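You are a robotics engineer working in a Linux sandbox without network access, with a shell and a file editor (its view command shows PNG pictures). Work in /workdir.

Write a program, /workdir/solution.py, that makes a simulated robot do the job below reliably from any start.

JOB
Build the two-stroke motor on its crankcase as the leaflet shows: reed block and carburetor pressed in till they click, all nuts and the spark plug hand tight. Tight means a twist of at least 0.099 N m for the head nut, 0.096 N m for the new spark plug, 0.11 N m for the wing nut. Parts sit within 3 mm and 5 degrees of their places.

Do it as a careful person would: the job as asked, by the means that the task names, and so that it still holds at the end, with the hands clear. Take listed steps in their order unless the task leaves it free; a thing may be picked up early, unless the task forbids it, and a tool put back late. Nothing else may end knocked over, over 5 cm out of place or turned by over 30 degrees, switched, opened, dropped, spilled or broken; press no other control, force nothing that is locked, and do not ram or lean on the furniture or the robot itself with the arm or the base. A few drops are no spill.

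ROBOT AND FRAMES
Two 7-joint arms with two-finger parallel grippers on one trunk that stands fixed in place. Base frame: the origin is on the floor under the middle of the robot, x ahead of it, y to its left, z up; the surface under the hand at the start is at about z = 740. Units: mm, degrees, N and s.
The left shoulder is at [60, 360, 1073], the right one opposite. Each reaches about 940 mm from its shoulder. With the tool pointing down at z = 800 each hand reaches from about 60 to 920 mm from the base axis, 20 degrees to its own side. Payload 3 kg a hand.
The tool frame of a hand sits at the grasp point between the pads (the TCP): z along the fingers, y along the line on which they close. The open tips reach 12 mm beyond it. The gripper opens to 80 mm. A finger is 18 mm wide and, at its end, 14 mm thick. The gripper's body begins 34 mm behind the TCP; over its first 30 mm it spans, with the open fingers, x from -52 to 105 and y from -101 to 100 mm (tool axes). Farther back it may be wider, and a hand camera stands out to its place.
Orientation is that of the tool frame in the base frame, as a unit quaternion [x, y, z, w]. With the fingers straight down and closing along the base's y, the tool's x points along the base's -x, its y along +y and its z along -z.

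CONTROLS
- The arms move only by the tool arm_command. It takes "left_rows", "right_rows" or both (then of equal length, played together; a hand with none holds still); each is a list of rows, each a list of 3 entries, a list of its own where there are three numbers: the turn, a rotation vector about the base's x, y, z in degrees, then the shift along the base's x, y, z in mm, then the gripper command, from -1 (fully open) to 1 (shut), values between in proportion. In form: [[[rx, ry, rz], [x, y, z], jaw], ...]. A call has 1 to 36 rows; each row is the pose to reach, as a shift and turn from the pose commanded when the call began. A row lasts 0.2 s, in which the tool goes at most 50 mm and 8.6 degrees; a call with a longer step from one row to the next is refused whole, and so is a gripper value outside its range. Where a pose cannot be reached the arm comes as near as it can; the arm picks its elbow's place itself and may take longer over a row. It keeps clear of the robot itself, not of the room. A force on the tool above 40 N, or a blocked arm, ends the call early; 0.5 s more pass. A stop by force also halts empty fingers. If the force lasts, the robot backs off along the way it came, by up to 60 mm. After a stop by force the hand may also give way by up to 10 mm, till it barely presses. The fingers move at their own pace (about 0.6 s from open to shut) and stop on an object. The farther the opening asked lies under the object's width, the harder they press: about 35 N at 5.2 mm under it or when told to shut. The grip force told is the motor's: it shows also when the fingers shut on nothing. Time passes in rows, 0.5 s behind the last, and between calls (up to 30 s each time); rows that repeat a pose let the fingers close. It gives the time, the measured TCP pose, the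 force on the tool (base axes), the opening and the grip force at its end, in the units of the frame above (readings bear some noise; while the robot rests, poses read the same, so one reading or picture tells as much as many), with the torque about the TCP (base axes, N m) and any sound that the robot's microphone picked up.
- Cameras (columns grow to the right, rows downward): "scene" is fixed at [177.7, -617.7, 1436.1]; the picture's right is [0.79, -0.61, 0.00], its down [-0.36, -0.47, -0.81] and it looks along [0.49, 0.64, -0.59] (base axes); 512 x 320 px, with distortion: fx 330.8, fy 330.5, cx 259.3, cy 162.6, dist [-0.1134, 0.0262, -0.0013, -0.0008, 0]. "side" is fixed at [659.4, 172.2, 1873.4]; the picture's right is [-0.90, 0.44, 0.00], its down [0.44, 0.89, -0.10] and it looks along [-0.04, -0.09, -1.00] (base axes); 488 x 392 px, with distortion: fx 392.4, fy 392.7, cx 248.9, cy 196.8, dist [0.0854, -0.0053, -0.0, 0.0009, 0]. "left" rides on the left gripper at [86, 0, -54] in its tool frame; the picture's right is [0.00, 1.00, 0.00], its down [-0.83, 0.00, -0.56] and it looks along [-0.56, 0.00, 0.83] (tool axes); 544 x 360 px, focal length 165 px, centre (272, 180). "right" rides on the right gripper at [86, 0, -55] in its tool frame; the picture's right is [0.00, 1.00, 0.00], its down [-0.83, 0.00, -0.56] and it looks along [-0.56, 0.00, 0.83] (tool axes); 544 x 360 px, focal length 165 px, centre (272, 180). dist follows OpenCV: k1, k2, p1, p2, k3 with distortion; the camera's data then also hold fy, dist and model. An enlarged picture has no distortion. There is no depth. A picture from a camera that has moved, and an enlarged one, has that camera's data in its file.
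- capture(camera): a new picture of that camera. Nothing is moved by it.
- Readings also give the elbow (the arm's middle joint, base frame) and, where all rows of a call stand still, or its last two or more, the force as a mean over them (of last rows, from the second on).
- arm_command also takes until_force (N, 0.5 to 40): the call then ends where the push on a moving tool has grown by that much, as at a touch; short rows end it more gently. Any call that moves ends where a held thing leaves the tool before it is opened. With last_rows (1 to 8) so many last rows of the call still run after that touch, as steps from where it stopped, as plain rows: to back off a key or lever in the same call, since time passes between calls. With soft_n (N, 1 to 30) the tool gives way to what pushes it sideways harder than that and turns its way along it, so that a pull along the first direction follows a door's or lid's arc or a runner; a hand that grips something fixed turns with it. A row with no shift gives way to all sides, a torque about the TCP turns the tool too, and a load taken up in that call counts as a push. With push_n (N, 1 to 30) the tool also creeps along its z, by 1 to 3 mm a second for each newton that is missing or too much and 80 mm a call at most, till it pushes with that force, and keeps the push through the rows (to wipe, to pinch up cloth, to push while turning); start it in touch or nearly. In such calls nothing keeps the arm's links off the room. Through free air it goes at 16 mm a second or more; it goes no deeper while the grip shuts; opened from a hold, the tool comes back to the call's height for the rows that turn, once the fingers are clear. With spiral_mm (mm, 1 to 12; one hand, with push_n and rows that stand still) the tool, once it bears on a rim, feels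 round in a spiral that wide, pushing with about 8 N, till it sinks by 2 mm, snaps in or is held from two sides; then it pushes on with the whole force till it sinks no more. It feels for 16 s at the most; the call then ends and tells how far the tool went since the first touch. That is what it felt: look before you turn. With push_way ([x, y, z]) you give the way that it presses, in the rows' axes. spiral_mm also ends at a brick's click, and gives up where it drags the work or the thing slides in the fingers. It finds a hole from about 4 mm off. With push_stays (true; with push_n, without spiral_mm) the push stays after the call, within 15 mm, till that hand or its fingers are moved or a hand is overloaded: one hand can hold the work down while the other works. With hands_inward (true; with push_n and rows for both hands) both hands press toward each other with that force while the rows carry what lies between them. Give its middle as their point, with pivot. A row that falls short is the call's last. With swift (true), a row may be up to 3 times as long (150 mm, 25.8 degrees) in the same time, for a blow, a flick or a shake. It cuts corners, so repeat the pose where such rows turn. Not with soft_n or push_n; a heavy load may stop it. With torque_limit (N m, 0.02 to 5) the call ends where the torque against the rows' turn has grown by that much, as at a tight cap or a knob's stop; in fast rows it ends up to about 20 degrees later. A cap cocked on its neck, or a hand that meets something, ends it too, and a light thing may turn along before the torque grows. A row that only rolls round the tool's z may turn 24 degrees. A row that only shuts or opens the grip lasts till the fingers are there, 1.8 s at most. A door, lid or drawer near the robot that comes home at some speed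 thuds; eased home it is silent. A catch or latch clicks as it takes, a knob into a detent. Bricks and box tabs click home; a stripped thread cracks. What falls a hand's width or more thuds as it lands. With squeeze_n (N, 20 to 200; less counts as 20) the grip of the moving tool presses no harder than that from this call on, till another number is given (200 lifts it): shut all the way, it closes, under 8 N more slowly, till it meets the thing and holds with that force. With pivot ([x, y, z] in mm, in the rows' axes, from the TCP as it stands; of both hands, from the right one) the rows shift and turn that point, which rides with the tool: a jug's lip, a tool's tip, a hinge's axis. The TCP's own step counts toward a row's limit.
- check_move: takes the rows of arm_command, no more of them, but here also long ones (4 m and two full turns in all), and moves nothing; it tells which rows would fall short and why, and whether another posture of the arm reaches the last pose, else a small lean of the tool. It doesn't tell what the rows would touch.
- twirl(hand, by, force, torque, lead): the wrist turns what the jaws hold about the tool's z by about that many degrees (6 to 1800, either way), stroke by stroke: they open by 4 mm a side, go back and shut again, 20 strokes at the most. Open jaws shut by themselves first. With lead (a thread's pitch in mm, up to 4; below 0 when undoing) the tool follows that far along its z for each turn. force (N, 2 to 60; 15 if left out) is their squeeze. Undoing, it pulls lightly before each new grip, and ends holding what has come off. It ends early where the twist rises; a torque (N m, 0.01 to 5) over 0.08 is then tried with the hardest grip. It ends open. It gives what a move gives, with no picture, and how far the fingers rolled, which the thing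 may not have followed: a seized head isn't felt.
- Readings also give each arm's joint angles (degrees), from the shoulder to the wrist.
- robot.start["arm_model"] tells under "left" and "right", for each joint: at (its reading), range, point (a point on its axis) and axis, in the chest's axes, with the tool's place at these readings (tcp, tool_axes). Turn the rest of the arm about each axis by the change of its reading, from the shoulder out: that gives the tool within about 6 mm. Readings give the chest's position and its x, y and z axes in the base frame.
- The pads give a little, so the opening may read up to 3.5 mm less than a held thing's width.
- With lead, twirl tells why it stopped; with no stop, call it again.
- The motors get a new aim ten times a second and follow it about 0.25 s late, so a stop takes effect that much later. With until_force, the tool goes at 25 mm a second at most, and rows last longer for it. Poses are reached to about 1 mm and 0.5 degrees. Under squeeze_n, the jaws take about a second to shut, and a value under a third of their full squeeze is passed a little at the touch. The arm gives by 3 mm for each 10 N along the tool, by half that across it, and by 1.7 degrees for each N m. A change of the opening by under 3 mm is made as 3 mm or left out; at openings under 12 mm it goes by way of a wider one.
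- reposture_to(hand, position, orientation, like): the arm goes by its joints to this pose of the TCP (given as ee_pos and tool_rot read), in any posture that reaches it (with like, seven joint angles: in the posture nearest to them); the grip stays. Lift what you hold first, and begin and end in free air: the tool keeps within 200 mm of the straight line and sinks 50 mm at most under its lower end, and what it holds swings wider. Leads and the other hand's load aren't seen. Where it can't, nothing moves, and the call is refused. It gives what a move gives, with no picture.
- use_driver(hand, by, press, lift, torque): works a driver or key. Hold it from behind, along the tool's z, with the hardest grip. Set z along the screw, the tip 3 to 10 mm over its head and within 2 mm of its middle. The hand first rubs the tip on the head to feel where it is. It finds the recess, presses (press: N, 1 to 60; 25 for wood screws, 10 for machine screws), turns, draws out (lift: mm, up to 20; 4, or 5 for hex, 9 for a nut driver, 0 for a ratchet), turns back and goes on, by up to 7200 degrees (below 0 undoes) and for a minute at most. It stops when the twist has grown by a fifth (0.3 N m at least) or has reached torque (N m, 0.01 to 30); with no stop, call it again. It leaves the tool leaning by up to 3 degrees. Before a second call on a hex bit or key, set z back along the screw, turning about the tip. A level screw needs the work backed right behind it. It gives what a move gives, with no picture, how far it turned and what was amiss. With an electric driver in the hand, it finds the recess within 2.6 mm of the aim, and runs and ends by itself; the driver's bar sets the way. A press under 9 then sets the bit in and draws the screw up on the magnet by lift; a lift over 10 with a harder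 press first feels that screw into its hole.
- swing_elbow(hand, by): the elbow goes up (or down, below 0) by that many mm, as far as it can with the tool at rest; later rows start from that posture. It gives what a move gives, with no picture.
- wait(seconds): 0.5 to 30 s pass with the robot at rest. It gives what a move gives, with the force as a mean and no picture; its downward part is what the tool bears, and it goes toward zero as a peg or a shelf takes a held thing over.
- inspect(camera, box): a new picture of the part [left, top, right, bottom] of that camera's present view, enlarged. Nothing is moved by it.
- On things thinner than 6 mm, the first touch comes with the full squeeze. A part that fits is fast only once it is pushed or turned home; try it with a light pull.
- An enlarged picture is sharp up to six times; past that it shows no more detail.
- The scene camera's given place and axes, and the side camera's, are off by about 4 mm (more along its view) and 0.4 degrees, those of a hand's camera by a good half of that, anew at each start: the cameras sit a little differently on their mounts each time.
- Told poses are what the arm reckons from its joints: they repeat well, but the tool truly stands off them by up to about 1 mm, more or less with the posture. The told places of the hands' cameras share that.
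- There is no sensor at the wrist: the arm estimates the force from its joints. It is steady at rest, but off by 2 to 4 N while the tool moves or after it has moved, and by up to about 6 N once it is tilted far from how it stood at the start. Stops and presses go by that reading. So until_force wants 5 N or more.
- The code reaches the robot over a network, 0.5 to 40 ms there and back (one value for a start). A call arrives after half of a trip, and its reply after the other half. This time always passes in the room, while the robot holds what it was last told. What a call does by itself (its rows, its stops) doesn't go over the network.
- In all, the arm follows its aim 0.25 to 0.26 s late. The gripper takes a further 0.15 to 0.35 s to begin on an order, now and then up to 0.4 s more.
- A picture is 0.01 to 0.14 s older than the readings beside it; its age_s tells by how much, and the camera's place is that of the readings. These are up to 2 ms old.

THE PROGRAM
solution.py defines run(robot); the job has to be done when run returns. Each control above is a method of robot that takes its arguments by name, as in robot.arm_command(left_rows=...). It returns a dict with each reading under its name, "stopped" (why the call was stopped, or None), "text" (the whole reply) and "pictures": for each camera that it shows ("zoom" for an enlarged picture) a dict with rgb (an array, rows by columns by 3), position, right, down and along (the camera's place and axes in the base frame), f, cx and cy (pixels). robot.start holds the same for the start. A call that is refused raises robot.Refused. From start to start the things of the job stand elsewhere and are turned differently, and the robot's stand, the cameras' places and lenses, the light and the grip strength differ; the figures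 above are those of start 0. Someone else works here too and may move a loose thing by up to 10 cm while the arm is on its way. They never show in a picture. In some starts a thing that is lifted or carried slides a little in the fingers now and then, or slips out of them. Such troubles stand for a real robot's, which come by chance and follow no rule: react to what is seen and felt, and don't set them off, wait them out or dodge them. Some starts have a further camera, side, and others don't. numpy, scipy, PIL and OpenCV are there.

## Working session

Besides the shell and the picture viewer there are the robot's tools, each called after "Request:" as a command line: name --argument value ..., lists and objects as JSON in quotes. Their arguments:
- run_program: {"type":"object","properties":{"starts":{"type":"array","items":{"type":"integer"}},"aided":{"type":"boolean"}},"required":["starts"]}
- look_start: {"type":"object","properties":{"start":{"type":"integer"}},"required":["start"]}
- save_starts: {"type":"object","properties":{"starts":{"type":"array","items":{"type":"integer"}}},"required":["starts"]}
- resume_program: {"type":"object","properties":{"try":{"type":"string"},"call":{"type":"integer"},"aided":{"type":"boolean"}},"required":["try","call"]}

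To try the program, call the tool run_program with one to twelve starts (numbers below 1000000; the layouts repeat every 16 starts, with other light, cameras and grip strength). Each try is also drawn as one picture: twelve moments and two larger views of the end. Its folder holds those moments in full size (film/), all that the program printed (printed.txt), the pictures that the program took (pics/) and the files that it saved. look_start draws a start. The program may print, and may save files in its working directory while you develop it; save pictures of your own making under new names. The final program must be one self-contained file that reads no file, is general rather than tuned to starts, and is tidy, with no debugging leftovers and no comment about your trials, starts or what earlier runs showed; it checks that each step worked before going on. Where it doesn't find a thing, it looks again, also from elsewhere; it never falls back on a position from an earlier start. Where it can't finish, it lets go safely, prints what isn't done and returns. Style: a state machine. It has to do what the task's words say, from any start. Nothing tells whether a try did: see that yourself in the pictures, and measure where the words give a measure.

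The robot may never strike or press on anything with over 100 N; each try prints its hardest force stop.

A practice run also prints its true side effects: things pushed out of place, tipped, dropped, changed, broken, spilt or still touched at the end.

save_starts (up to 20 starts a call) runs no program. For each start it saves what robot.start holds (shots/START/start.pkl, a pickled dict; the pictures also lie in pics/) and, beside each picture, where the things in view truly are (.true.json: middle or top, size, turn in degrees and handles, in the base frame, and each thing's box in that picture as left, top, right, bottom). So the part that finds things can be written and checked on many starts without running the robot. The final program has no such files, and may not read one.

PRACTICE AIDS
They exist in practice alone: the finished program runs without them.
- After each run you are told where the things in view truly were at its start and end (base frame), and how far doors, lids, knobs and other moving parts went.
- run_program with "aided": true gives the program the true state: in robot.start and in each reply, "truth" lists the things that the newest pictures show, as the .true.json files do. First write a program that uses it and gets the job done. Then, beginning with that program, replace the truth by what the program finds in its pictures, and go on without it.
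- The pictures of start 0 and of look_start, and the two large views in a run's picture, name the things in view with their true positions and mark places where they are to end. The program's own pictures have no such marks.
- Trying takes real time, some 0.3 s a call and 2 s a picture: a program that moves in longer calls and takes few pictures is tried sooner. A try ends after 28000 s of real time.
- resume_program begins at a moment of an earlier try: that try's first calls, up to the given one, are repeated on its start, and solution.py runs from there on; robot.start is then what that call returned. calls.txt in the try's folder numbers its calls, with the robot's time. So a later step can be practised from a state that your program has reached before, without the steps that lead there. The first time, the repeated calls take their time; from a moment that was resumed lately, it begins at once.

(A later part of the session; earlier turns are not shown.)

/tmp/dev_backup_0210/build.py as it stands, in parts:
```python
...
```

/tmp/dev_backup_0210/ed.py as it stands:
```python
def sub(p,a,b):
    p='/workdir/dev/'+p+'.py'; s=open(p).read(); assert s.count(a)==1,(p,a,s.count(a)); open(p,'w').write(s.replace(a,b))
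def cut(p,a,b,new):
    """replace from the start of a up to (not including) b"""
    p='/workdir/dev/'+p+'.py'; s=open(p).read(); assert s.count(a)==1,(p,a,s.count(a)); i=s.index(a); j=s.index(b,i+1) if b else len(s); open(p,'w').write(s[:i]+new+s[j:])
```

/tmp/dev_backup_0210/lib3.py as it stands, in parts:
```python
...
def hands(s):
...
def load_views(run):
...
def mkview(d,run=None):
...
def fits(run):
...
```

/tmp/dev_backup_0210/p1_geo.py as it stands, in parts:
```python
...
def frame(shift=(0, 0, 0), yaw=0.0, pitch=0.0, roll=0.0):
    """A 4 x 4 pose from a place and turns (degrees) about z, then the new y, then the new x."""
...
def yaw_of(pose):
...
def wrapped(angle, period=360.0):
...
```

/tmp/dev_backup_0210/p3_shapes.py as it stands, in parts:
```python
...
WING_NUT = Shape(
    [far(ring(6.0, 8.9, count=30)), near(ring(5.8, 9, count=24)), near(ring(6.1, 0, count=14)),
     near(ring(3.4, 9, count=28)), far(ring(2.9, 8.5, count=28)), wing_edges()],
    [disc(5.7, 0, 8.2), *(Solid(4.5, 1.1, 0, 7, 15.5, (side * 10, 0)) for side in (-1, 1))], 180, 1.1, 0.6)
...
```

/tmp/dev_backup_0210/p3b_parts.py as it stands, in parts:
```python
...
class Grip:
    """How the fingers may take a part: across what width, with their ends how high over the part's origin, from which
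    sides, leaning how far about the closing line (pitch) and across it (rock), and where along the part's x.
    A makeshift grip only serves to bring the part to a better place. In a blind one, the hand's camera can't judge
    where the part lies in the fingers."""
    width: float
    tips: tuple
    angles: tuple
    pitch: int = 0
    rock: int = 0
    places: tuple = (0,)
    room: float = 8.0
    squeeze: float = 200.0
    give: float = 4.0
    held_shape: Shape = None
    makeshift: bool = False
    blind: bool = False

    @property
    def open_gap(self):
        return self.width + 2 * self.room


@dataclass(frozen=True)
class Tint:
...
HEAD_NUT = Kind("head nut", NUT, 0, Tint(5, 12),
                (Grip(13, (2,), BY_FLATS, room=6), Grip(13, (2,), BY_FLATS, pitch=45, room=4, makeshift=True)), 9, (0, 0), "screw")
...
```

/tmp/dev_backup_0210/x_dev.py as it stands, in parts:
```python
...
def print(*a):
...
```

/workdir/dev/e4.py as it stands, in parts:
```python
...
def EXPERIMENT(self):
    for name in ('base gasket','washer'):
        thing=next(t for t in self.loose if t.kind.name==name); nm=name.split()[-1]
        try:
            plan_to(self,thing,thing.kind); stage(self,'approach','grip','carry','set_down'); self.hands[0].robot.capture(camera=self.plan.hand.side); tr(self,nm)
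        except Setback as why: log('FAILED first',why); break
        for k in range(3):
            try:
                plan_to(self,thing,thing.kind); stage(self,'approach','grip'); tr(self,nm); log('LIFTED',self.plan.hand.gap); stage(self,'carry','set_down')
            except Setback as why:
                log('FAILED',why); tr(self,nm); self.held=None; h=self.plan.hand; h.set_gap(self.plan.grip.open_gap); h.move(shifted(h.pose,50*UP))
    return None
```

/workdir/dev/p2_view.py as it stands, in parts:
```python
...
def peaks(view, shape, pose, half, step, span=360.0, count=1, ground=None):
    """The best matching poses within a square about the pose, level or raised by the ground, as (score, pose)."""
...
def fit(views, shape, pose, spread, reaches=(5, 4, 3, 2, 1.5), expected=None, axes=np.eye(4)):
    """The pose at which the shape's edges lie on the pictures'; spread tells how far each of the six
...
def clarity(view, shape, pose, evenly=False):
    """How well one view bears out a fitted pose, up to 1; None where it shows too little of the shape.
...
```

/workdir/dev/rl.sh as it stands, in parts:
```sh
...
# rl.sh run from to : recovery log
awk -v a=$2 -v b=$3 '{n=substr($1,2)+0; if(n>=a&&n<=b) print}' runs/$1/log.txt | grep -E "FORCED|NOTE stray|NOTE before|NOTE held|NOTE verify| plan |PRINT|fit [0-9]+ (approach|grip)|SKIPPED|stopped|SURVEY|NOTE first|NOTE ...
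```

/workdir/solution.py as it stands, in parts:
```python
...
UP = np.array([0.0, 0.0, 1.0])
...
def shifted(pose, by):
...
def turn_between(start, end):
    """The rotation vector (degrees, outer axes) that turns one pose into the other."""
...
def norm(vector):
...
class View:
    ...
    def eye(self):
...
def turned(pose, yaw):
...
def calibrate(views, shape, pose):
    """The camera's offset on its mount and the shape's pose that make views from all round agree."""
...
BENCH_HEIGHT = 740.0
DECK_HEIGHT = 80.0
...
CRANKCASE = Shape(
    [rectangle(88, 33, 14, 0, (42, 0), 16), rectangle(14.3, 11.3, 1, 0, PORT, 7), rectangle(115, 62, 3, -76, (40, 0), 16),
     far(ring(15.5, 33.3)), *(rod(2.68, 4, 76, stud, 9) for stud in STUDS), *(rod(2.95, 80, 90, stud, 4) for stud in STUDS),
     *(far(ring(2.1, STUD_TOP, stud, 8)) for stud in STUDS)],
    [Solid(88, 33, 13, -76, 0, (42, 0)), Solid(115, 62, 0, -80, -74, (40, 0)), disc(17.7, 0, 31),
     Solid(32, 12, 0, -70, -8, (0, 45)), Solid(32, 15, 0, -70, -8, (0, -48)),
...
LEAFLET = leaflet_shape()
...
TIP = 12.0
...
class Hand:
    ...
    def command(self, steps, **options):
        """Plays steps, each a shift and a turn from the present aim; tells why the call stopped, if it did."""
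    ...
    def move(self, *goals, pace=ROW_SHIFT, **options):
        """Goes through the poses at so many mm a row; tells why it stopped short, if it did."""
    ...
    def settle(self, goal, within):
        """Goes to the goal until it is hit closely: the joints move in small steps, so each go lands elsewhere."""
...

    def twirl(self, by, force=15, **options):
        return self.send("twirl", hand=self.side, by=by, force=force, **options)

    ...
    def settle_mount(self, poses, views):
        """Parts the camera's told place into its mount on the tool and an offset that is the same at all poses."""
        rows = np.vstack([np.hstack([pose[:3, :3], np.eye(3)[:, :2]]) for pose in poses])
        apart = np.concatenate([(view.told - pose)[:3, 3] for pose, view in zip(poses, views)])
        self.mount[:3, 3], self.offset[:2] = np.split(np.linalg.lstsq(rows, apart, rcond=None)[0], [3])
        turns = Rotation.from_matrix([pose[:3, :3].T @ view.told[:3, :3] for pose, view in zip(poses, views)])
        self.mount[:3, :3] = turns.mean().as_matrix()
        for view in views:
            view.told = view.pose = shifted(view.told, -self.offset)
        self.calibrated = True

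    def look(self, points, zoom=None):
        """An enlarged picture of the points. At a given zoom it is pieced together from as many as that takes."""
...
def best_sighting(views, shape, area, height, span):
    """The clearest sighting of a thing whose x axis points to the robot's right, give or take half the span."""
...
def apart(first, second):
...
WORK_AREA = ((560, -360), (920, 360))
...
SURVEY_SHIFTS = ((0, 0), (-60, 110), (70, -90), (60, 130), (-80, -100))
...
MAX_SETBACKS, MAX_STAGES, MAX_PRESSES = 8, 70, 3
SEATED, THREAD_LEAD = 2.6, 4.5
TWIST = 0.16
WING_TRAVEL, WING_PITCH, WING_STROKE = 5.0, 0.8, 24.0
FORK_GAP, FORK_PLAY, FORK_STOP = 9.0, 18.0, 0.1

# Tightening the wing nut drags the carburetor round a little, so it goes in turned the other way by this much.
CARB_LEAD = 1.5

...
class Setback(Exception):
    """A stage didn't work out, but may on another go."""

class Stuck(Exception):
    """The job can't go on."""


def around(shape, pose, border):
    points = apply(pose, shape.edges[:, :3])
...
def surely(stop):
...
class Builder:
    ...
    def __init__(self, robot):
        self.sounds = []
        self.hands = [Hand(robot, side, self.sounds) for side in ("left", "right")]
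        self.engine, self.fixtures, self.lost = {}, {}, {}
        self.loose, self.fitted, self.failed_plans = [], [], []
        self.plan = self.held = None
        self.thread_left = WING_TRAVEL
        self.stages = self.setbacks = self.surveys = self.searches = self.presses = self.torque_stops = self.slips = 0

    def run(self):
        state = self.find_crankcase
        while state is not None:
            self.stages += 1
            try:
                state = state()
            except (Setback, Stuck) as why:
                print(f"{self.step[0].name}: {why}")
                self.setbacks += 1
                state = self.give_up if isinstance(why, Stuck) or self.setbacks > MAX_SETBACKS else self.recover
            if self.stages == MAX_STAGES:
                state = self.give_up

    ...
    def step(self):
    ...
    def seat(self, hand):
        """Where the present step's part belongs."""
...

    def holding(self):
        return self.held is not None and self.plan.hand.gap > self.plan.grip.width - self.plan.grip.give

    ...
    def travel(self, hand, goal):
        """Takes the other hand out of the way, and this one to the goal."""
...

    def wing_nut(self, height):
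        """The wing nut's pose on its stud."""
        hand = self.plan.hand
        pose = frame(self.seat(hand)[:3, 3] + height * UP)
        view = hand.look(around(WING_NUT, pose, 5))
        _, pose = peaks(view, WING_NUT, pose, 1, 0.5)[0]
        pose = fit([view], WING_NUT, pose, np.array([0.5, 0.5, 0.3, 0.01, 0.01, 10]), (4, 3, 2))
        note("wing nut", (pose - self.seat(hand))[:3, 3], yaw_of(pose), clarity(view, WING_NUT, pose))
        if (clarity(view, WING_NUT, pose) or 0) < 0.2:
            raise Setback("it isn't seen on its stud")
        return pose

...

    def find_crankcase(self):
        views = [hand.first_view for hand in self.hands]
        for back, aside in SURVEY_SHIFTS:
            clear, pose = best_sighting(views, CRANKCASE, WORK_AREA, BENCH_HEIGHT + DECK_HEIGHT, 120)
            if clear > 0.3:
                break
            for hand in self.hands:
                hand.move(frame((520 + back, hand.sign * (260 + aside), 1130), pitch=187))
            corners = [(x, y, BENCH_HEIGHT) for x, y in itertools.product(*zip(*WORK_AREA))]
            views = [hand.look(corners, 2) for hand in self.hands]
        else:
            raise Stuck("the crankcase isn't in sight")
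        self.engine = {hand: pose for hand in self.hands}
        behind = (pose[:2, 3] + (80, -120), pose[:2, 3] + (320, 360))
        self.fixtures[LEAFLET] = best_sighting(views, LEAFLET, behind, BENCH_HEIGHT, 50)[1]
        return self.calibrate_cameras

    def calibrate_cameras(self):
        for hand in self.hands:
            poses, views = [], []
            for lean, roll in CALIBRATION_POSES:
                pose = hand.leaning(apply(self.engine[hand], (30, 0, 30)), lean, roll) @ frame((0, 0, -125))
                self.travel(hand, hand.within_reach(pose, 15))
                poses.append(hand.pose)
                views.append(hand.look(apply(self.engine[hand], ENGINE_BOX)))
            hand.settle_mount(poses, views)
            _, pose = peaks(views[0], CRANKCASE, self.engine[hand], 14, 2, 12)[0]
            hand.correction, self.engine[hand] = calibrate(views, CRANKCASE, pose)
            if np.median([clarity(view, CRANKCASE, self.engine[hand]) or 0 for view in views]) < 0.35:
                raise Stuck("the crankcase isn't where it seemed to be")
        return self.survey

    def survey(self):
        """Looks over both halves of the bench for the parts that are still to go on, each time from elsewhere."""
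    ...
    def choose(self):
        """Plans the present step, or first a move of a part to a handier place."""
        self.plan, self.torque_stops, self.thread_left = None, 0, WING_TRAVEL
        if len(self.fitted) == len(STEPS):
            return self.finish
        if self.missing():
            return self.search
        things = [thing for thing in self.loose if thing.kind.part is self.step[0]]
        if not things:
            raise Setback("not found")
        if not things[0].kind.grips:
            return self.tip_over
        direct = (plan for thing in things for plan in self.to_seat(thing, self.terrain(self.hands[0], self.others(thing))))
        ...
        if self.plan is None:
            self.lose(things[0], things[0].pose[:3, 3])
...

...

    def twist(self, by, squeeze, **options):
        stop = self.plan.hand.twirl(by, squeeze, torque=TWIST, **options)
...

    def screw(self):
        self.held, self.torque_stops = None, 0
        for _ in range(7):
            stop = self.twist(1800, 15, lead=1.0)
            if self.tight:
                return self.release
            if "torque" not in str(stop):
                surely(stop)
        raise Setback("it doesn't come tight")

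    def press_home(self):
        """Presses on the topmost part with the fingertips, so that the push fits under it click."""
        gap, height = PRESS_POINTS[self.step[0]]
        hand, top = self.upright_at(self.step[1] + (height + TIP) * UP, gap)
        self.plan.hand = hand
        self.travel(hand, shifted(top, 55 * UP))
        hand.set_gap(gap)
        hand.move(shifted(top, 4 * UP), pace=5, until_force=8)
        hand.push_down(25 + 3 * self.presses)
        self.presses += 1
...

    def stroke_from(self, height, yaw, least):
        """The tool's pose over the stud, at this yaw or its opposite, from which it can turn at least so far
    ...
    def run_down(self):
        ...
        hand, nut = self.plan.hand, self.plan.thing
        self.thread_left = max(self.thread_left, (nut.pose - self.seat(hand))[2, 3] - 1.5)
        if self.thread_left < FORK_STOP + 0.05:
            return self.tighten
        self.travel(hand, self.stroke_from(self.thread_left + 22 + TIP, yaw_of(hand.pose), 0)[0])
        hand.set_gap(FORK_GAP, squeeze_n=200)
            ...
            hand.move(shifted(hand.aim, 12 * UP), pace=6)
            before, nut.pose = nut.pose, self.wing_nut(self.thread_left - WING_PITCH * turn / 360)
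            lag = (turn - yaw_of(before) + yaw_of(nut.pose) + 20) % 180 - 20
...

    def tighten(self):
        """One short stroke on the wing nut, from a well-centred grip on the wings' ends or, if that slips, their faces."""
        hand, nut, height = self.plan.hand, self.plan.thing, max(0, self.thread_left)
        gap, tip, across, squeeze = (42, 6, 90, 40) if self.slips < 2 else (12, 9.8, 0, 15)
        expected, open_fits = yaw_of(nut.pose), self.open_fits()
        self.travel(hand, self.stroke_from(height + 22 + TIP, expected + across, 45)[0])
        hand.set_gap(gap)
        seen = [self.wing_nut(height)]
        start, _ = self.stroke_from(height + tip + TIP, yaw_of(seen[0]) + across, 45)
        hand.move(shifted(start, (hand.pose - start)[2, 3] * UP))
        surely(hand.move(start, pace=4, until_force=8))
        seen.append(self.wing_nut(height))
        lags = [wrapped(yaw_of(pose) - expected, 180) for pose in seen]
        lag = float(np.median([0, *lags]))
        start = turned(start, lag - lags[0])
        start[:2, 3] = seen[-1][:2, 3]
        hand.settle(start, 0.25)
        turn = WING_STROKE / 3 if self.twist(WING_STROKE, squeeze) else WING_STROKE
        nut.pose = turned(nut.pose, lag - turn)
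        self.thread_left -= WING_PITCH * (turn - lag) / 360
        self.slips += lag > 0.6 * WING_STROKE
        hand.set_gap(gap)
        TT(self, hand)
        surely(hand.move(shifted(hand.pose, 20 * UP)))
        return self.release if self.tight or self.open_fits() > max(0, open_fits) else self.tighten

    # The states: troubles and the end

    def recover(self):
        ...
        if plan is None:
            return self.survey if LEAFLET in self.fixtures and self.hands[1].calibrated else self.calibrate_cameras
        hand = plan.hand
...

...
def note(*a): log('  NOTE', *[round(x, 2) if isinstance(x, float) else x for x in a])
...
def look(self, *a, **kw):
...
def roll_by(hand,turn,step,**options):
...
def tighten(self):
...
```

```bash
cd /workdir; cat > /tmp/t72.py <<'E'
exec(open('/workdir/dev/lib3.py').read())
for run in sys.argv[1:]:
    L=load_views(run); F=[f for f in fits(run) if f[1]=='wing_nut']; prev=None
    for n,_,_,p in F:
        side,tool,gap,d=L[n]; v=mkview(d); out=[]
        for off in (0,90):
            near=frame(p[:3,3],yaw_of(tool)+off)
            s,q=peaks(v,WING_NUT,near,1,0.5,90)[0]
            q=fit([v],WING_NUT,q,np.array([0.5,0.5,0.3,0.01,0.01,10]),(4,3,2))
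            out.append((round(float(s),2),round(clarity(v,WING_NUT,q) or 0,2),round(wrapped(yaw_of(q)-yaw_of(tool),180))))
        print(run[-3:],n,out,'logged',round(wrapped(yaw_of(p)-yaw_of(tool),180)),'<<<' if out[1][1]>out[0][1]-0.05 else '')
E
(python /tmp/t72.py runs/066_start11* > /tmp/o1.txt &  python /tmp/t72.py runs/066_start12[026] > /tmp/o2.txt; wait; cat /tmp/o1.txt /tmp/o2.txt | sed 's/np.float64//g' > /tmp/o3.txt; wc -l /tmp/o3.txt; grep "<<<" /tmp/o3.txt; grep -E "^(114|126)" /tmp/o3.txt)
```

```text
178 /tmp/o3.txt
112 209 [(0.41, 0.34, 40), (0.53, 0.49, -88)] logged -84 <<<
114 255 [(0.44, 0.42, 46), (0.57, 0.5, -89)] logged -89 <<<
114 374 [(0.38, 0.35, 5), (0.33, 0.33, -73)] logged 3 <<<
114 403 [(0.44, 0.42, -2), (0.41, 0.38, -78)] logged -2 <<<
114 432 [(0.47, 0.44, 0), (0.44, 0.42, -81)] logged 0 <<<
114 451 [(0.38, 0.39, 1), (0.36, 0.36, -85)] logged 79 <<<
114 453 [(0.48, 0.48, 46), (0.59, 0.52, -72)] logged -87 <<<
114 461 [(0.35, 0.37, 0), (0.34, 0.34, 56)] logged 67 <<<
115 179 [(0.42, 0.42, 43), (0.56, 0.52, -89)] logged -89 <<<
115 321 [(0.45, 0.44, 2), (0.42, 0.4, 85)] logged 2 <<<
115 339 [(0.44, 0.4, -1), (0.43, 0.36, -82)] logged 83 <<<
115 341 [(0.44, 0.47, 46), (0.54, 0.54, 86)] logged -83 <<<
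115 352 [(0.44, 0.4, 5), (0.42, 0.39, -80)] logged 4 <<<
115 362 [(0.45, 0.44, -1), (0.44, 0.41, -84)] logged -1 <<<
119 191 [(0.4, 0.37, 44), (0.54, 0.47, -85)] logged -89 <<<
119 302 [(0.39, 0.29, 19), (0.34, 0.31, 69)] logged 19 <<<
119 408 [(0.41, 0.39, -1), (0.38, 0.37, 80)] logged -1 <<<
120 191 [(0.44, 0.39, -44), (0.57, 0.54, -86)] logged -83 <<<
120 318 [(0.43, 0.38, 0), (0.39, 0.34, 80)] logged 0 <<<
120 346 [(0.45, 0.42, 2), (0.43, 0.41, 87)] logged 2 <<<
120 355 [(0.43, 0.39, 4), (0.39, 0.37, 84)] logged 4 <<<
122 180 [(0.4, 0.4, 45), (0.52, 0.48, -88)] logged -88 <<<
122 284 [(0.43, 0.37, 4), (0.37, 0.35, 88)] logged 2 <<<
122 349 [(0.38, 0.34, 22), (0.29, 0.3, 81)] logged 22 <<<
126 174 [(0.42, 0.41, -43), (0.54, 0.48, -90)] logged -90 <<<
126 361 [(0.44, 0.44, 5), (0.4, 0.4, -85)] logged 5 <<<
126 370 [(0.44, 0.43, 0), (0.41, 0.42, 81)] logged 81 <<<
126 372 [(0.42, 0.46, 45), (0.52, 0.52, -80)] logged -80 <<<
114 255 [(0.44, 0.42, 46), (0.57, 0.5, -89)] logged -89 <<<
114 261 [(0.46, 0.45, 13), (0.32, 0.21, 76)] logged 13 
114 269 [(0.45, 0.44, 13), (0.33, 0.31, 66)] logged 13 
114 277 [(0.49, 0.5, 18), (0.32, 0.27, 46)] logged 18 
114 286 [(0.47, 0.45, 17), (0.32, 0.26, 69)] logged 17 
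114 294 [(0.5, 0.5, 17), (0.32, 0.25, 67)] logged 17 
114 302 [(0.43, 0.42, 13), (0.29, 0.28, 78)] logged 13 
114 310 [(0.5, 0.47, 17), (0.34, 0.24, 62)] logged 17 
114 318 [(0.46, 0.39, 16), (0.28, 0.24, 63)] logged 19 
114 326 [(0.49, 0.48, 18), (0.32, 0.27, 46)] logged 18 
114 336 [(0.44, 0.43, 16), (0.3, 0.19, 60)] logged 16 
114 344 [(0.47, 0.44, 16), (0.32, 0.22, 62)] logged 16 
114 352 [(0.45, 0.39, 14), (0.32, 0.22, 51)] logged 17 
114 359 [(0.45, 0.41, 2), (0.39, 0.32, 83)] logged 2 
114 374 [(0.38, 0.35, 5), (0.33, 0.33, -73)] logged 3 <<<
114 377 [(0.47, 0.45, 0), (0.45, 0.36, -86)] logged 0 
114 385 [(0.52, 0.49, -8), (0.38, 0.37, 75)] logged -8 
114 394 [(0.4, 0.38, 6), (0.35, 0.33, -79)] logged 6 
114 403 [(0.44, 0.42, -2), (0.41, 0.38, -78)] logged -2 <<<
114 412 [(0.45, 0.43, -5), (0.4, 0.33, -89)] logged -5 
114 423 [(0.48, 0.46, 5), (0.38, 0.35, 66)] logged 5 
114 432 [(0.47, 0.44, 0), (0.44, 0.42, -81)] logged 0 <<<
114 442 [(0.47, 0.45, 1), (0.43, 0.39, -82)] logged 1 
114 451 [(0.38, 0.39, 1), (0.36, 0.36, -85)] logged 79 <<<
114 453 [(0.48, 0.48, 46), (0.59, 0.52, -72)] logged -87 <<<
114 461 [(0.35, 0.37, 0), (0.34, 0.34, 56)] logged 67 <<<
126 174 [(0.42, 0.41, -43), (0.54, 0.48, -90)] logged -90 <<<
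126 180 [(0.45, 0.44, 14), (0.3, 0.23, 75)] logged 15 
126 188 [(0.44, 0.43, 14), (0.31, 0.31, -79)] logged 28 
126 202 [(0.45, 0.44, -15), (0.32, 0.25, 78)] logged -15 
126 210 [(0.47, 0.48, 16), (0.32, 0.29, 78)] logged 17 
126 218 [(0.47, 0.47, 17), (0.32, 0.22, 80)] logged 17 
126 226 [(0.48, 0.45, 17), (0.31, 0.16, 61)] logged 17 
126 238 [(0.48, 0.47, 17), (0.31, 0.29, 75)] logged 18 
126 247 [(0.49, 0.44, 17), (0.31, 0.28, 77)] logged 19 
126 255 [(0.46, 0.43, 16), (0.3, 0.22, -88)] logged 16 
126 263 [(0.45, 0.42, 16), (0.31, 0.24, 78)] logged 16 
126 271 [(0.51, 0.48, 17), (0.33, 0.22, 54)] logged 19 
126 280 [(0.51, 0.45, 17), (0.34, 0.21, 64)] logged 17 
126 288 [(0.46, 0.43, 17), (0.3, 0.18, 62)] logged 17 
126 295 [(0.47, 0.44, 2), (0.39, 0.35, -82)] logged 2 
126 304 [(0.45, 0.42, -4), (0.41, 0.36, -85)] logged -4 
126 313 [(0.4, 0.38, 5), (0.34, 0.29, 81)] logged 5 
126 316 [(0.47, 0.46, 0), (0.42, 0.4, -81)] logged 0 
126 324 [(0.44, 0.43, -7), (0.35, 0.33, 86)] logged -7 
126 333 [(0.34, 0.37, -9), (0.27, 0.23, 89)] logged -9 
126 342 [(0.48, 0.48, 2), (0.43, 0.39, 85)] logged 2 
126 351 [(0.48, 0.46, -3), (0.43, 0.4, -85)] logged -3 
126 361 [(0.44, 0.44, 5), (0.4, 0.4, -85)] logged 5 <<<
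126 370 [(0.44, 0.43, 0), (0.41, 0.42, 81)] logged 81 <<<
126 372 [(0.42, 0.46, 45), (0.52, 0.52, -80)] logged -80 <<<
126 389 [(0.37, 0.31, 3), (0.32, 0.24, 82)] logged -6 
126 392 [(0.5, 0.5, -2), (0.43, 0.42, -79)] logged -2 
126 400 [(0.48, 0.44, 21), (0.4, 0.36, 89)] logged 21 
```

```bash
cd /workdir; cat > /tmp/e2.py <<'E'
exec(open('/workdir/dev/ed.py').read())
J='p6_job'
sub(J,'''TWIST = 0.16
WING_TRAVEL, WING_PITCH, WING_STROKE = 5.0, 0.8, 24.0
FORK_GAP, FORK_PLAY, FORK_STOP = 9.0, 18.0, 0.1
''','''WING_TRAVEL, WING_PITCH, WING_STROKE = 5.0, 0.8, 32.0
FORK_GAP, FORK_PLAY, FORK_STOP, FORK_SPREADING = 9.0, 18.0, 0.2, 15.0

# The twists that are felt for. A nut's includes its rubbing on what lies under it, so it is well over the one asked.
TWIST, HEAD_NUT_TWIST, WING_TWIST = 0.16, 0.32, 0.46
''')
sub(J,'CARB_LEAD = 1.5','CARB_LEAD = 2.5')
sub(J,'''

class Stuck(Exception):
    """The job can't go on."""
''','')
sub(J,'''        self.thread_left = WING_TRAVEL
        self.stages = self.setbacks = self.surveys = self.searches = self.presses = self.torque_stops = self.slips = 0
''','''        self.thread_left, self.tight = WING_TRAVEL, False
        self.stages = self.setbacks = self.surveys = self.searches = self.presses = 0
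''')
sub(J,'''            except (Setback, Stuck) as why:''','''            except Setback as why:''')
sub(J,'''self.give_up if isinstance(why, Stuck) or self.setbacks > MAX_SETBACKS''','''self.give_up if self.setbacks > MAX_SETBACKS''')
cut(J,'''    @property
    def tight(self):''','''    def holding(self):''','')
cut(J,'''    def wing_nut(self, height):''','''        pose = fit([view], WING_NUT''','''    def wing_nut(self, height, play=None):
        """The wing nut's pose on its stud. Given the play, its wings stand about that far from the fingers' slot."""
        hand = self.plan.hand
        pose = frame(self.seat(hand)[:3, 3] + height * UP, yaw_of(hand.pose) + (play or 0))
        view = hand.look(around(WING_NUT, pose, 5))
        _, pose = peaks(view, WING_NUT, pose, 1, 0.5, 180 if play is None else 50)[0]
''')
cut(J,'''    def find_crankcase(self):''','''        self.engine = {hand: pose''','''    def find_crankcase(self):
        """Looks for the crankcase in the first pictures or, after a setback, from elsewhere."""
        views = [hand.first_view for hand in self.hands]
        if self.setbacks:
            back, aside = SURVEY_SHIFTS[self.setbacks % len(SURVEY_SHIFTS)]
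            for hand in self.hands:
                hand.move(frame((520 + back, hand.sign * (260 + aside), 1130), pitch=187))
            corners = [(x, y, BENCH_HEIGHT) for x, y in itertools.product(*zip(*WORK_AREA))]
            views = [hand.look(corners, 2) for hand in self.hands]
        clear, pose = best_sighting(views, CRANKCASE, WORK_AREA, BENCH_HEIGHT + DECK_HEIGHT, 120)
        if clear < 0.3:
            raise Setback("the crankcase isn't in sight")
''')
sub(J,'''        for hand in self.hands:
            poses, views = [], []
''','''        for hand in self.hands:
            poses, views = [], []
            hand.correction, hand.offset, hand.calibrated = np.eye(4), np.zeros(3), False
''')
cut(J,'''            _, pose = peaks(views[0], CRANKCASE''','''        return self.survey

    def survey''','''            correction, pose = calibrate(views, CRANKCASE, self.engine[hand])
            if np.median([clarity(view, CRANKCASE, pose) or 0 for view in views]) < 0.35:
                raise Setback("the crankcase isn't where it seemed to be")
            hand.correction, self.engine[hand], hand.calibrated = correction, pose, True
''')
sub('p4_hand','''            view.told = view.pose = shifted(view.told, -self.offset)
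        self.calibrated = True
''','''            view.told = view.pose = shifted(view.told, -self.offset)
''')
sub(J,'''self.plan, self.torque_stops, self.thread_left = None, 0, WING_TRAVEL''','''self.plan, self.tight, self.thread_left = None, False, WING_TRAVEL''')
sub(J,'''return self.survey if LEAFLET in self.fixtures and self.hands[1].calibrated else self.calibrate_cameras''','''return self.survey if all(hand.calibrated for hand in self.hands) else self.find_crankcase''')
cut(J,'''    def twist(self, by, squeeze''','''    def press_home(self):''','''    def screw(self):
        """Turns the part in. A single stop at the twist may be a chance snag; two in a row are the seat."""
        hand, stops = self.plan.hand, 0
        self.held, self.tight = None, False
        for _ in range(7):
            stop = hand.twirl(1800, torque=TWIST, lead=1.0)
            if "torque" not in str(stop):
                surely(stop)
            stops = stops + 1 if stop else 0
            if stops == 2:
                break
        else:
            raise Setback("it doesn't come tight")
        for _ in range(2 * (self.step[0] is HEAD_NUT)):
            hand.twirl(45, 40, torque=HEAD_NUT_TWIST, lead=1.0)
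        self.tight = True
        return self.release

''')
cut(J,'''        if self.thread_left < FORK_STOP + 0.05:
            return self.tighten
''','''        self.travel(hand, self.stroke_from(self.thread_left + 22''','')
sub(J,'''self.thread_left = max(self.thread_left, (nut.pose - self.seat(hand))[2, 3] - 1.5)''','''self.thread_left = max(self.thread_left, (nut.pose - self.seat(hand))[2, 3] - 2, 0)''')
sub(J,'''self.wing_nut(self.thread_left - WING_PITCH * turn / 360)''','''self.wing_nut(self.thread_left - WING_PITCH * turn / 360, FORK_PLAY)''')
cut(J,'''    def tighten(self):''','''    # The states: troubles and the end''','''    def tighten(self):
        """One short stroke with the fork well centred. The nut is tight once it stands and forces the fork apart."""
        hand, nut = self.plan.hand, self.plan.thing
        height, open_fits = max(0.0, self.thread_left), max(0, self.open_fits())
        start, _ = self.stroke_from(height + 11 + TIP, yaw_of(nut.pose), FORK_PLAY + WING_STROKE + 10)
        far = norm(turn_between(start, hand.pose)) > 40
        surely(hand.move(shifted(start, 12 * UP)))
        if far:
            nut.pose = self.wing_nut(height, 0)
            start = turned(start, wrapped(yaw_of(nut.pose) - yaw_of(start), 180))
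        start[:2, 3] = nut.pose[:2, 3]
        surely(hand.move(start, pace=3, until_force=6))
        hand.settle(start, 0.3)
        stop = hand.roll_by(FORK_PLAY + WING_STROKE, 2.5, torque_limit=WING_TWIST)
        spread = hand.squeeze > FORK_SPREADING
        note("stroke", "rolled", wrapped(yaw_of(start) - yaw_of(hand.pose)), "ff", hand.squeeze, "gap", hand.gap, bool(stop))
        hand.roll_by(4 - FORK_PLAY, 7)
        hand.move(shifted(hand.aim, 12 * UP), pace=6)
        before, nut.pose = nut.pose, self.wing_nut(height, 0)
        turn = wrapped(yaw_of(before) - yaw_of(nut.pose), 180)
        self.thread_left -= WING_PITCH * turn / 360
        self.tight = spread and ("torque" in str(stop) or turn < 5)
        note("FORK turned", turn, "total", (WING_TRAVEL - self.thread_left) * 450, self.tight, self.sounds)
        return self.release if self.tight or self.open_fits() > open_fits else self.tighten

''')
sub('p4_hand','''    @property
    def askew(self):''','''    @property
    def squeeze(self):
        return float(self.reading[self.side + "_finger_force"])

    @property
    def askew(self):''')
sub('p4_hand','''    def twirl(self, by''','''    def roll_by(self, turn, pace, **options):
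        """Rolls the tool about its own axis, by the last joint alone, at so many degrees a row."""
        turns = np.radians(np.linspace(0, turn, math.ceil(abs(turn) / pace) + 1)[1:])
        return self.command([np.r_[0, 0, 0, angle * self.pose[:3, 2]] for angle in turns], **options)

    def twirl(self, by''')
E
python /tmp/e2.py && grep -n "torque_stops\|slips\|Stuck\|self.twist\|TT(" dev/p*.py; python dev/build.py final; python -m pyflakes solution.py 2>/dev/null | head; cat dev/p3b_parts.py | sed -n 1,147p
```

```text
1961 lines


# ---------------------------------------------------------------- the parts and the leaflet's steps

@dataclass(frozen=True)
class Grip:
    """How the fingers may take a part: across what width, with their ends how high over the part's origin, from which
    sides, leaning how far about the closing line (pitch) and across it (rock), and where along the part's x.
    A makeshift grip only serves to bring the part to a better place. In a blind one, the hand's camera can't judge
    where the part lies in the fingers."""
    width: float
    tips: tuple
    angles: tuple
    pitch: int = 0
    rock: int = 0
    places: tuple = (0,)
    room: float = 8.0
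    squeeze: float = 200.0
    give: float = 4.0
    held_shape: Shape = None
    makeshift: bool = False
    blind: bool = False

    @property
    def open_gap(self):
        return self.width + 2 * self.room


@dataclass(frozen=True)
class Tint:
    """Limits of a top face's colour: log of red over green, and of green over blue."""
    radius: float
    height: float
    red: tuple = (-0.25, 0.28)
    yellow: tuple = (-0.25, 0.28)


@dataclass(frozen=True, eq=False)
class Kind:
    """A kind of part. It is laid out `rest` above the bench, meets its guide `entry` above its seat and may be let go
    between the two heights of `release` above it. A part that has fallen over is a kind of its own, with its origin
    on the ground; `righting` is where that origin goes when the part is stood up."""
    name: str
    shape: Shape
    rest: float
    tint: Tint
    grips: tuple
    entry: float
    release: tuple
    finish: str = "drop"
    clear: float = 0.5
    stands: bool = True
    upright: "Kind" = None
    righting: np.ndarray = field(default_factory=frame)

    @property
    def part(self):
        return self.upright or self

    @property
    def foot(self):
        return 0.0 if self.upright else min(0.0, self.shape.hull[:, 2].min())

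    def fallen(self, attitude, edges, *grips, lean=0.0):
        """This part lying in that attitude, in which it shows these edges. It may be stood up with some lean;
        with no grips, it is tipped over onto its base."""
        return replace(self, shape=self.shape.tipped(attitude, edges, 0.5), tint=None, grips=grips, clear=0.36, upright=self,
                       righting=frame(pitch=lean) @ inverse(attitude))


@dataclass(eq=False)
class Thing:
    kind: Kind
    pose: np.ndarray
    seen_closely: bool = False

    @property
    def solids(self):
        return self.kind.shape.placed(self.pose)


BY_SIDES, BY_ENDS = (0, 180), (90, 270)
BY_FLATS = tuple(range(30, 390, 60))
ALL_ROUND = tuple(range(0, 360, 15))
ON_GROUND = 0.7
GASKET_GRIPS = (Grip(58, (-7.5, -2.5, ON_GROUND), BY_SIDES, pitch=25, places=(0, -10, 10), squeeze=20),
                Grip(58, (-2.5, ON_GROUND), BY_SIDES, pitch=45, places=(-22, 22), room=4, squeeze=20, makeshift=True),
                Grip(23.4, (-2.5, ON_GROUND), BY_ENDS, pitch=45, places=(-27.3, 27.3), room=3, squeeze=20, makeshift=True))

BASE_GASKET = Kind("base gasket", GASKET, 20, Tint(23, 1.5, (-1.5, -0.15), (-0.2, 0.8)), GASKET_GRIPS, STUD_TOP, (8, 66))
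BARREL = Kind("cylinder", CYLINDER, 0, Tint(23, 52),
              (Grip(58, (29, 35, 41), BY_SIDES, pitch=30, rock=8, places=(0, -10, 10)),
               Grip(23.4, (33, 39), BY_ENDS, pitch=25, places=(27.3,), room=3)), 90.5, (0, 24))
HEAD_GASKET = Kind("head gasket", GASKET, 20, Tint(23, 1.5, (0.1, 1.0), (0.1, 1.0)), GASKET_GRIPS, 38.5, (9, 18))
CYLINDER_HEAD = Kind("cylinder head", HEAD, 0, Tint(7.5, 27),
                     (Grip(58, (4, 9, 13), BY_SIDES, pitch=30, rock=8),), 37, (0, 6), clear=0.45)
HEAD_WASHER = Kind("washer", WASHER, 18, Tint(5.3, 4, (-0.2, 0.6), (0.25, 1.4)),
                   (Grip(14.2, (-6.3, ON_GROUND), ALL_ROUND, room=6),
                    Grip(14.2, (ON_GROUND,), ALL_ROUND, pitch=45, room=4, makeshift=True)), 13, (7.3, 9.5))
HEAD_NUT = Kind("head nut", NUT, 0, Tint(5, 12),
                (Grip(13, (2,), BY_FLATS, room=6), Grip(13, (2,), BY_FLATS, pitch=45, room=4, makeshift=True)), 9, (0, 0), "screw")
SPARK_PLUG = Kind("spark plug", PLUG, RACK_HEIGHT, Tint(1, 55),
                  (Grip(10.9, (26.5,), ALL_ROUND, pitch=50),), 10, (0, 0), "screw", 0.45, stands=False)
REED_BLOCK = Kind("reed block", REED, RACK_HEIGHT, Tint(12.8, 21),
                  (Grip(30.8, (10.5,), ALL_ROUND, pitch=50, room=6, squeeze=20, give=16, held_shape=FLANGE),),
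                  20, (0, 0), "press")
CARB = Kind("carburetor", CARBURETOR, RACK_HEIGHT, Tint(12, 42),
            (Grip(4.6, (44,), ALL_ROUND, pitch=50),), 10, (0, 0), "press", 0.45)
FILTER_DISH = Kind("filter dish", DISH, 0, Tint(19, 3), (Grip(56, (2.8,), ALL_ROUND, pitch=30),), 43, (0, 0))
PLEATED_FILTER = Kind("pleated filter", FILTER, 0, Tint(18, 27.3, (0.3, 1.5), (0.2, 1.2)),
                      (Grip(47, (12,), ALL_ROUND, pitch=25, squeeze=20),), 40, (0, 0))
FILTER_COVER = Kind("filter cover", COVER, 0, Tint(18, 9.7, (0.3, 1.8), (-0.3, 0.3)),
                    (Grip(56, (2.4,), ALL_ROUND, pitch=25),), 12, (0, 0))
WING = Kind("wing nut", WING_NUT, 0, Tint(4.7, 9),
            (Grip(31, (5,), BY_ENDS, room=6), Grip(31, (2,), BY_ENDS, pitch=45, room=4, makeshift=True)), 9, (7, 7), "spin", 0.38)

FALLEN = [
    HEAD_NUT.fallen(frame((-6, 0, 6.5), pitch=90) @ frame(yaw=30), NUT_SIDE,
                    Grip(14.6, (1.5,), BY_SIDES, pitch=50, places=(5, 2), room=5, makeshift=True), lean=15),
    SPARK_PLUG.fallen(frame((-20, 0, 8), pitch=90), PLUG_SIDE,
                      Grip(10.4, (2.5,), BY_SIDES, pitch=50, places=(20,), room=6, blind=True)),
    *(REED_BLOCK.fallen(frame((0, 0, height), pitch=tilt) @ frame(yaw=side), REED_SIDE,
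                        Grip(30.8, (14.5,), BY_SIDES, pitch=50, places=(place,), room=6, squeeze=20, give=16, blind=True))
      for height, tilt, side, place in ((15, 55, 90, 20.6), (18.9, 66, 0, 22.8))),
    *(CARB.fallen(frame((-30, 0, 14.8), pitch=90) @ frame(yaw=side), CARBURETOR_SIDE,
                  Grip(4.6, (5,), BY_SIDES, pitch=55, places=(30,), room=6, blind=True)) for side in (-90, 90)),
    CYLINDER_HEAD.fallen(frame((0, 12, 29), roll=90), HEAD_SIDE),
]

CROSSWISE = [STUDS[index] for index in (3, 0, 1, 2)]

# Each step: the part, and its seat in the crankcase's frame.
STEPS = [
    (BASE_GASKET, (0, 0, 0)),
    (BARREL, (0, 0, 1.5)),
    (HEAD_GASKET, (0, 0, 53.5)),
    (CYLINDER_HEAD, (0, 0, 55)),
    *((HEAD_WASHER, (*stud, 79)) for stud in CROSSWISE),
    *((HEAD_NUT, (*stud, 83)) for stud in CROSSWISE),
    (SPARK_PLUG, (0, 0, 83)),
    (REED_BLOCK, (*PORT, 0)),
    (CARB, (*PORT, 21)),
    (FILTER_DISH, (*PORT, 63)),
    (PLEATED_FILTER, (*PORT, 66)),
    (FILTER_COVER, (*PORT, 88)),
    (WING, (*PORT, 97)),
]
```

```bash
cd /workdir; python dev/build.py dev; grep -n "^STATES" solution.py
```

```text
2101 lines
1974:STATES='approach calibrate_cameras carry choose find_crankcase finish give_up grip insert press_home recover regrip release run_down screw search set_down survey tighten tip_over verify'
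```

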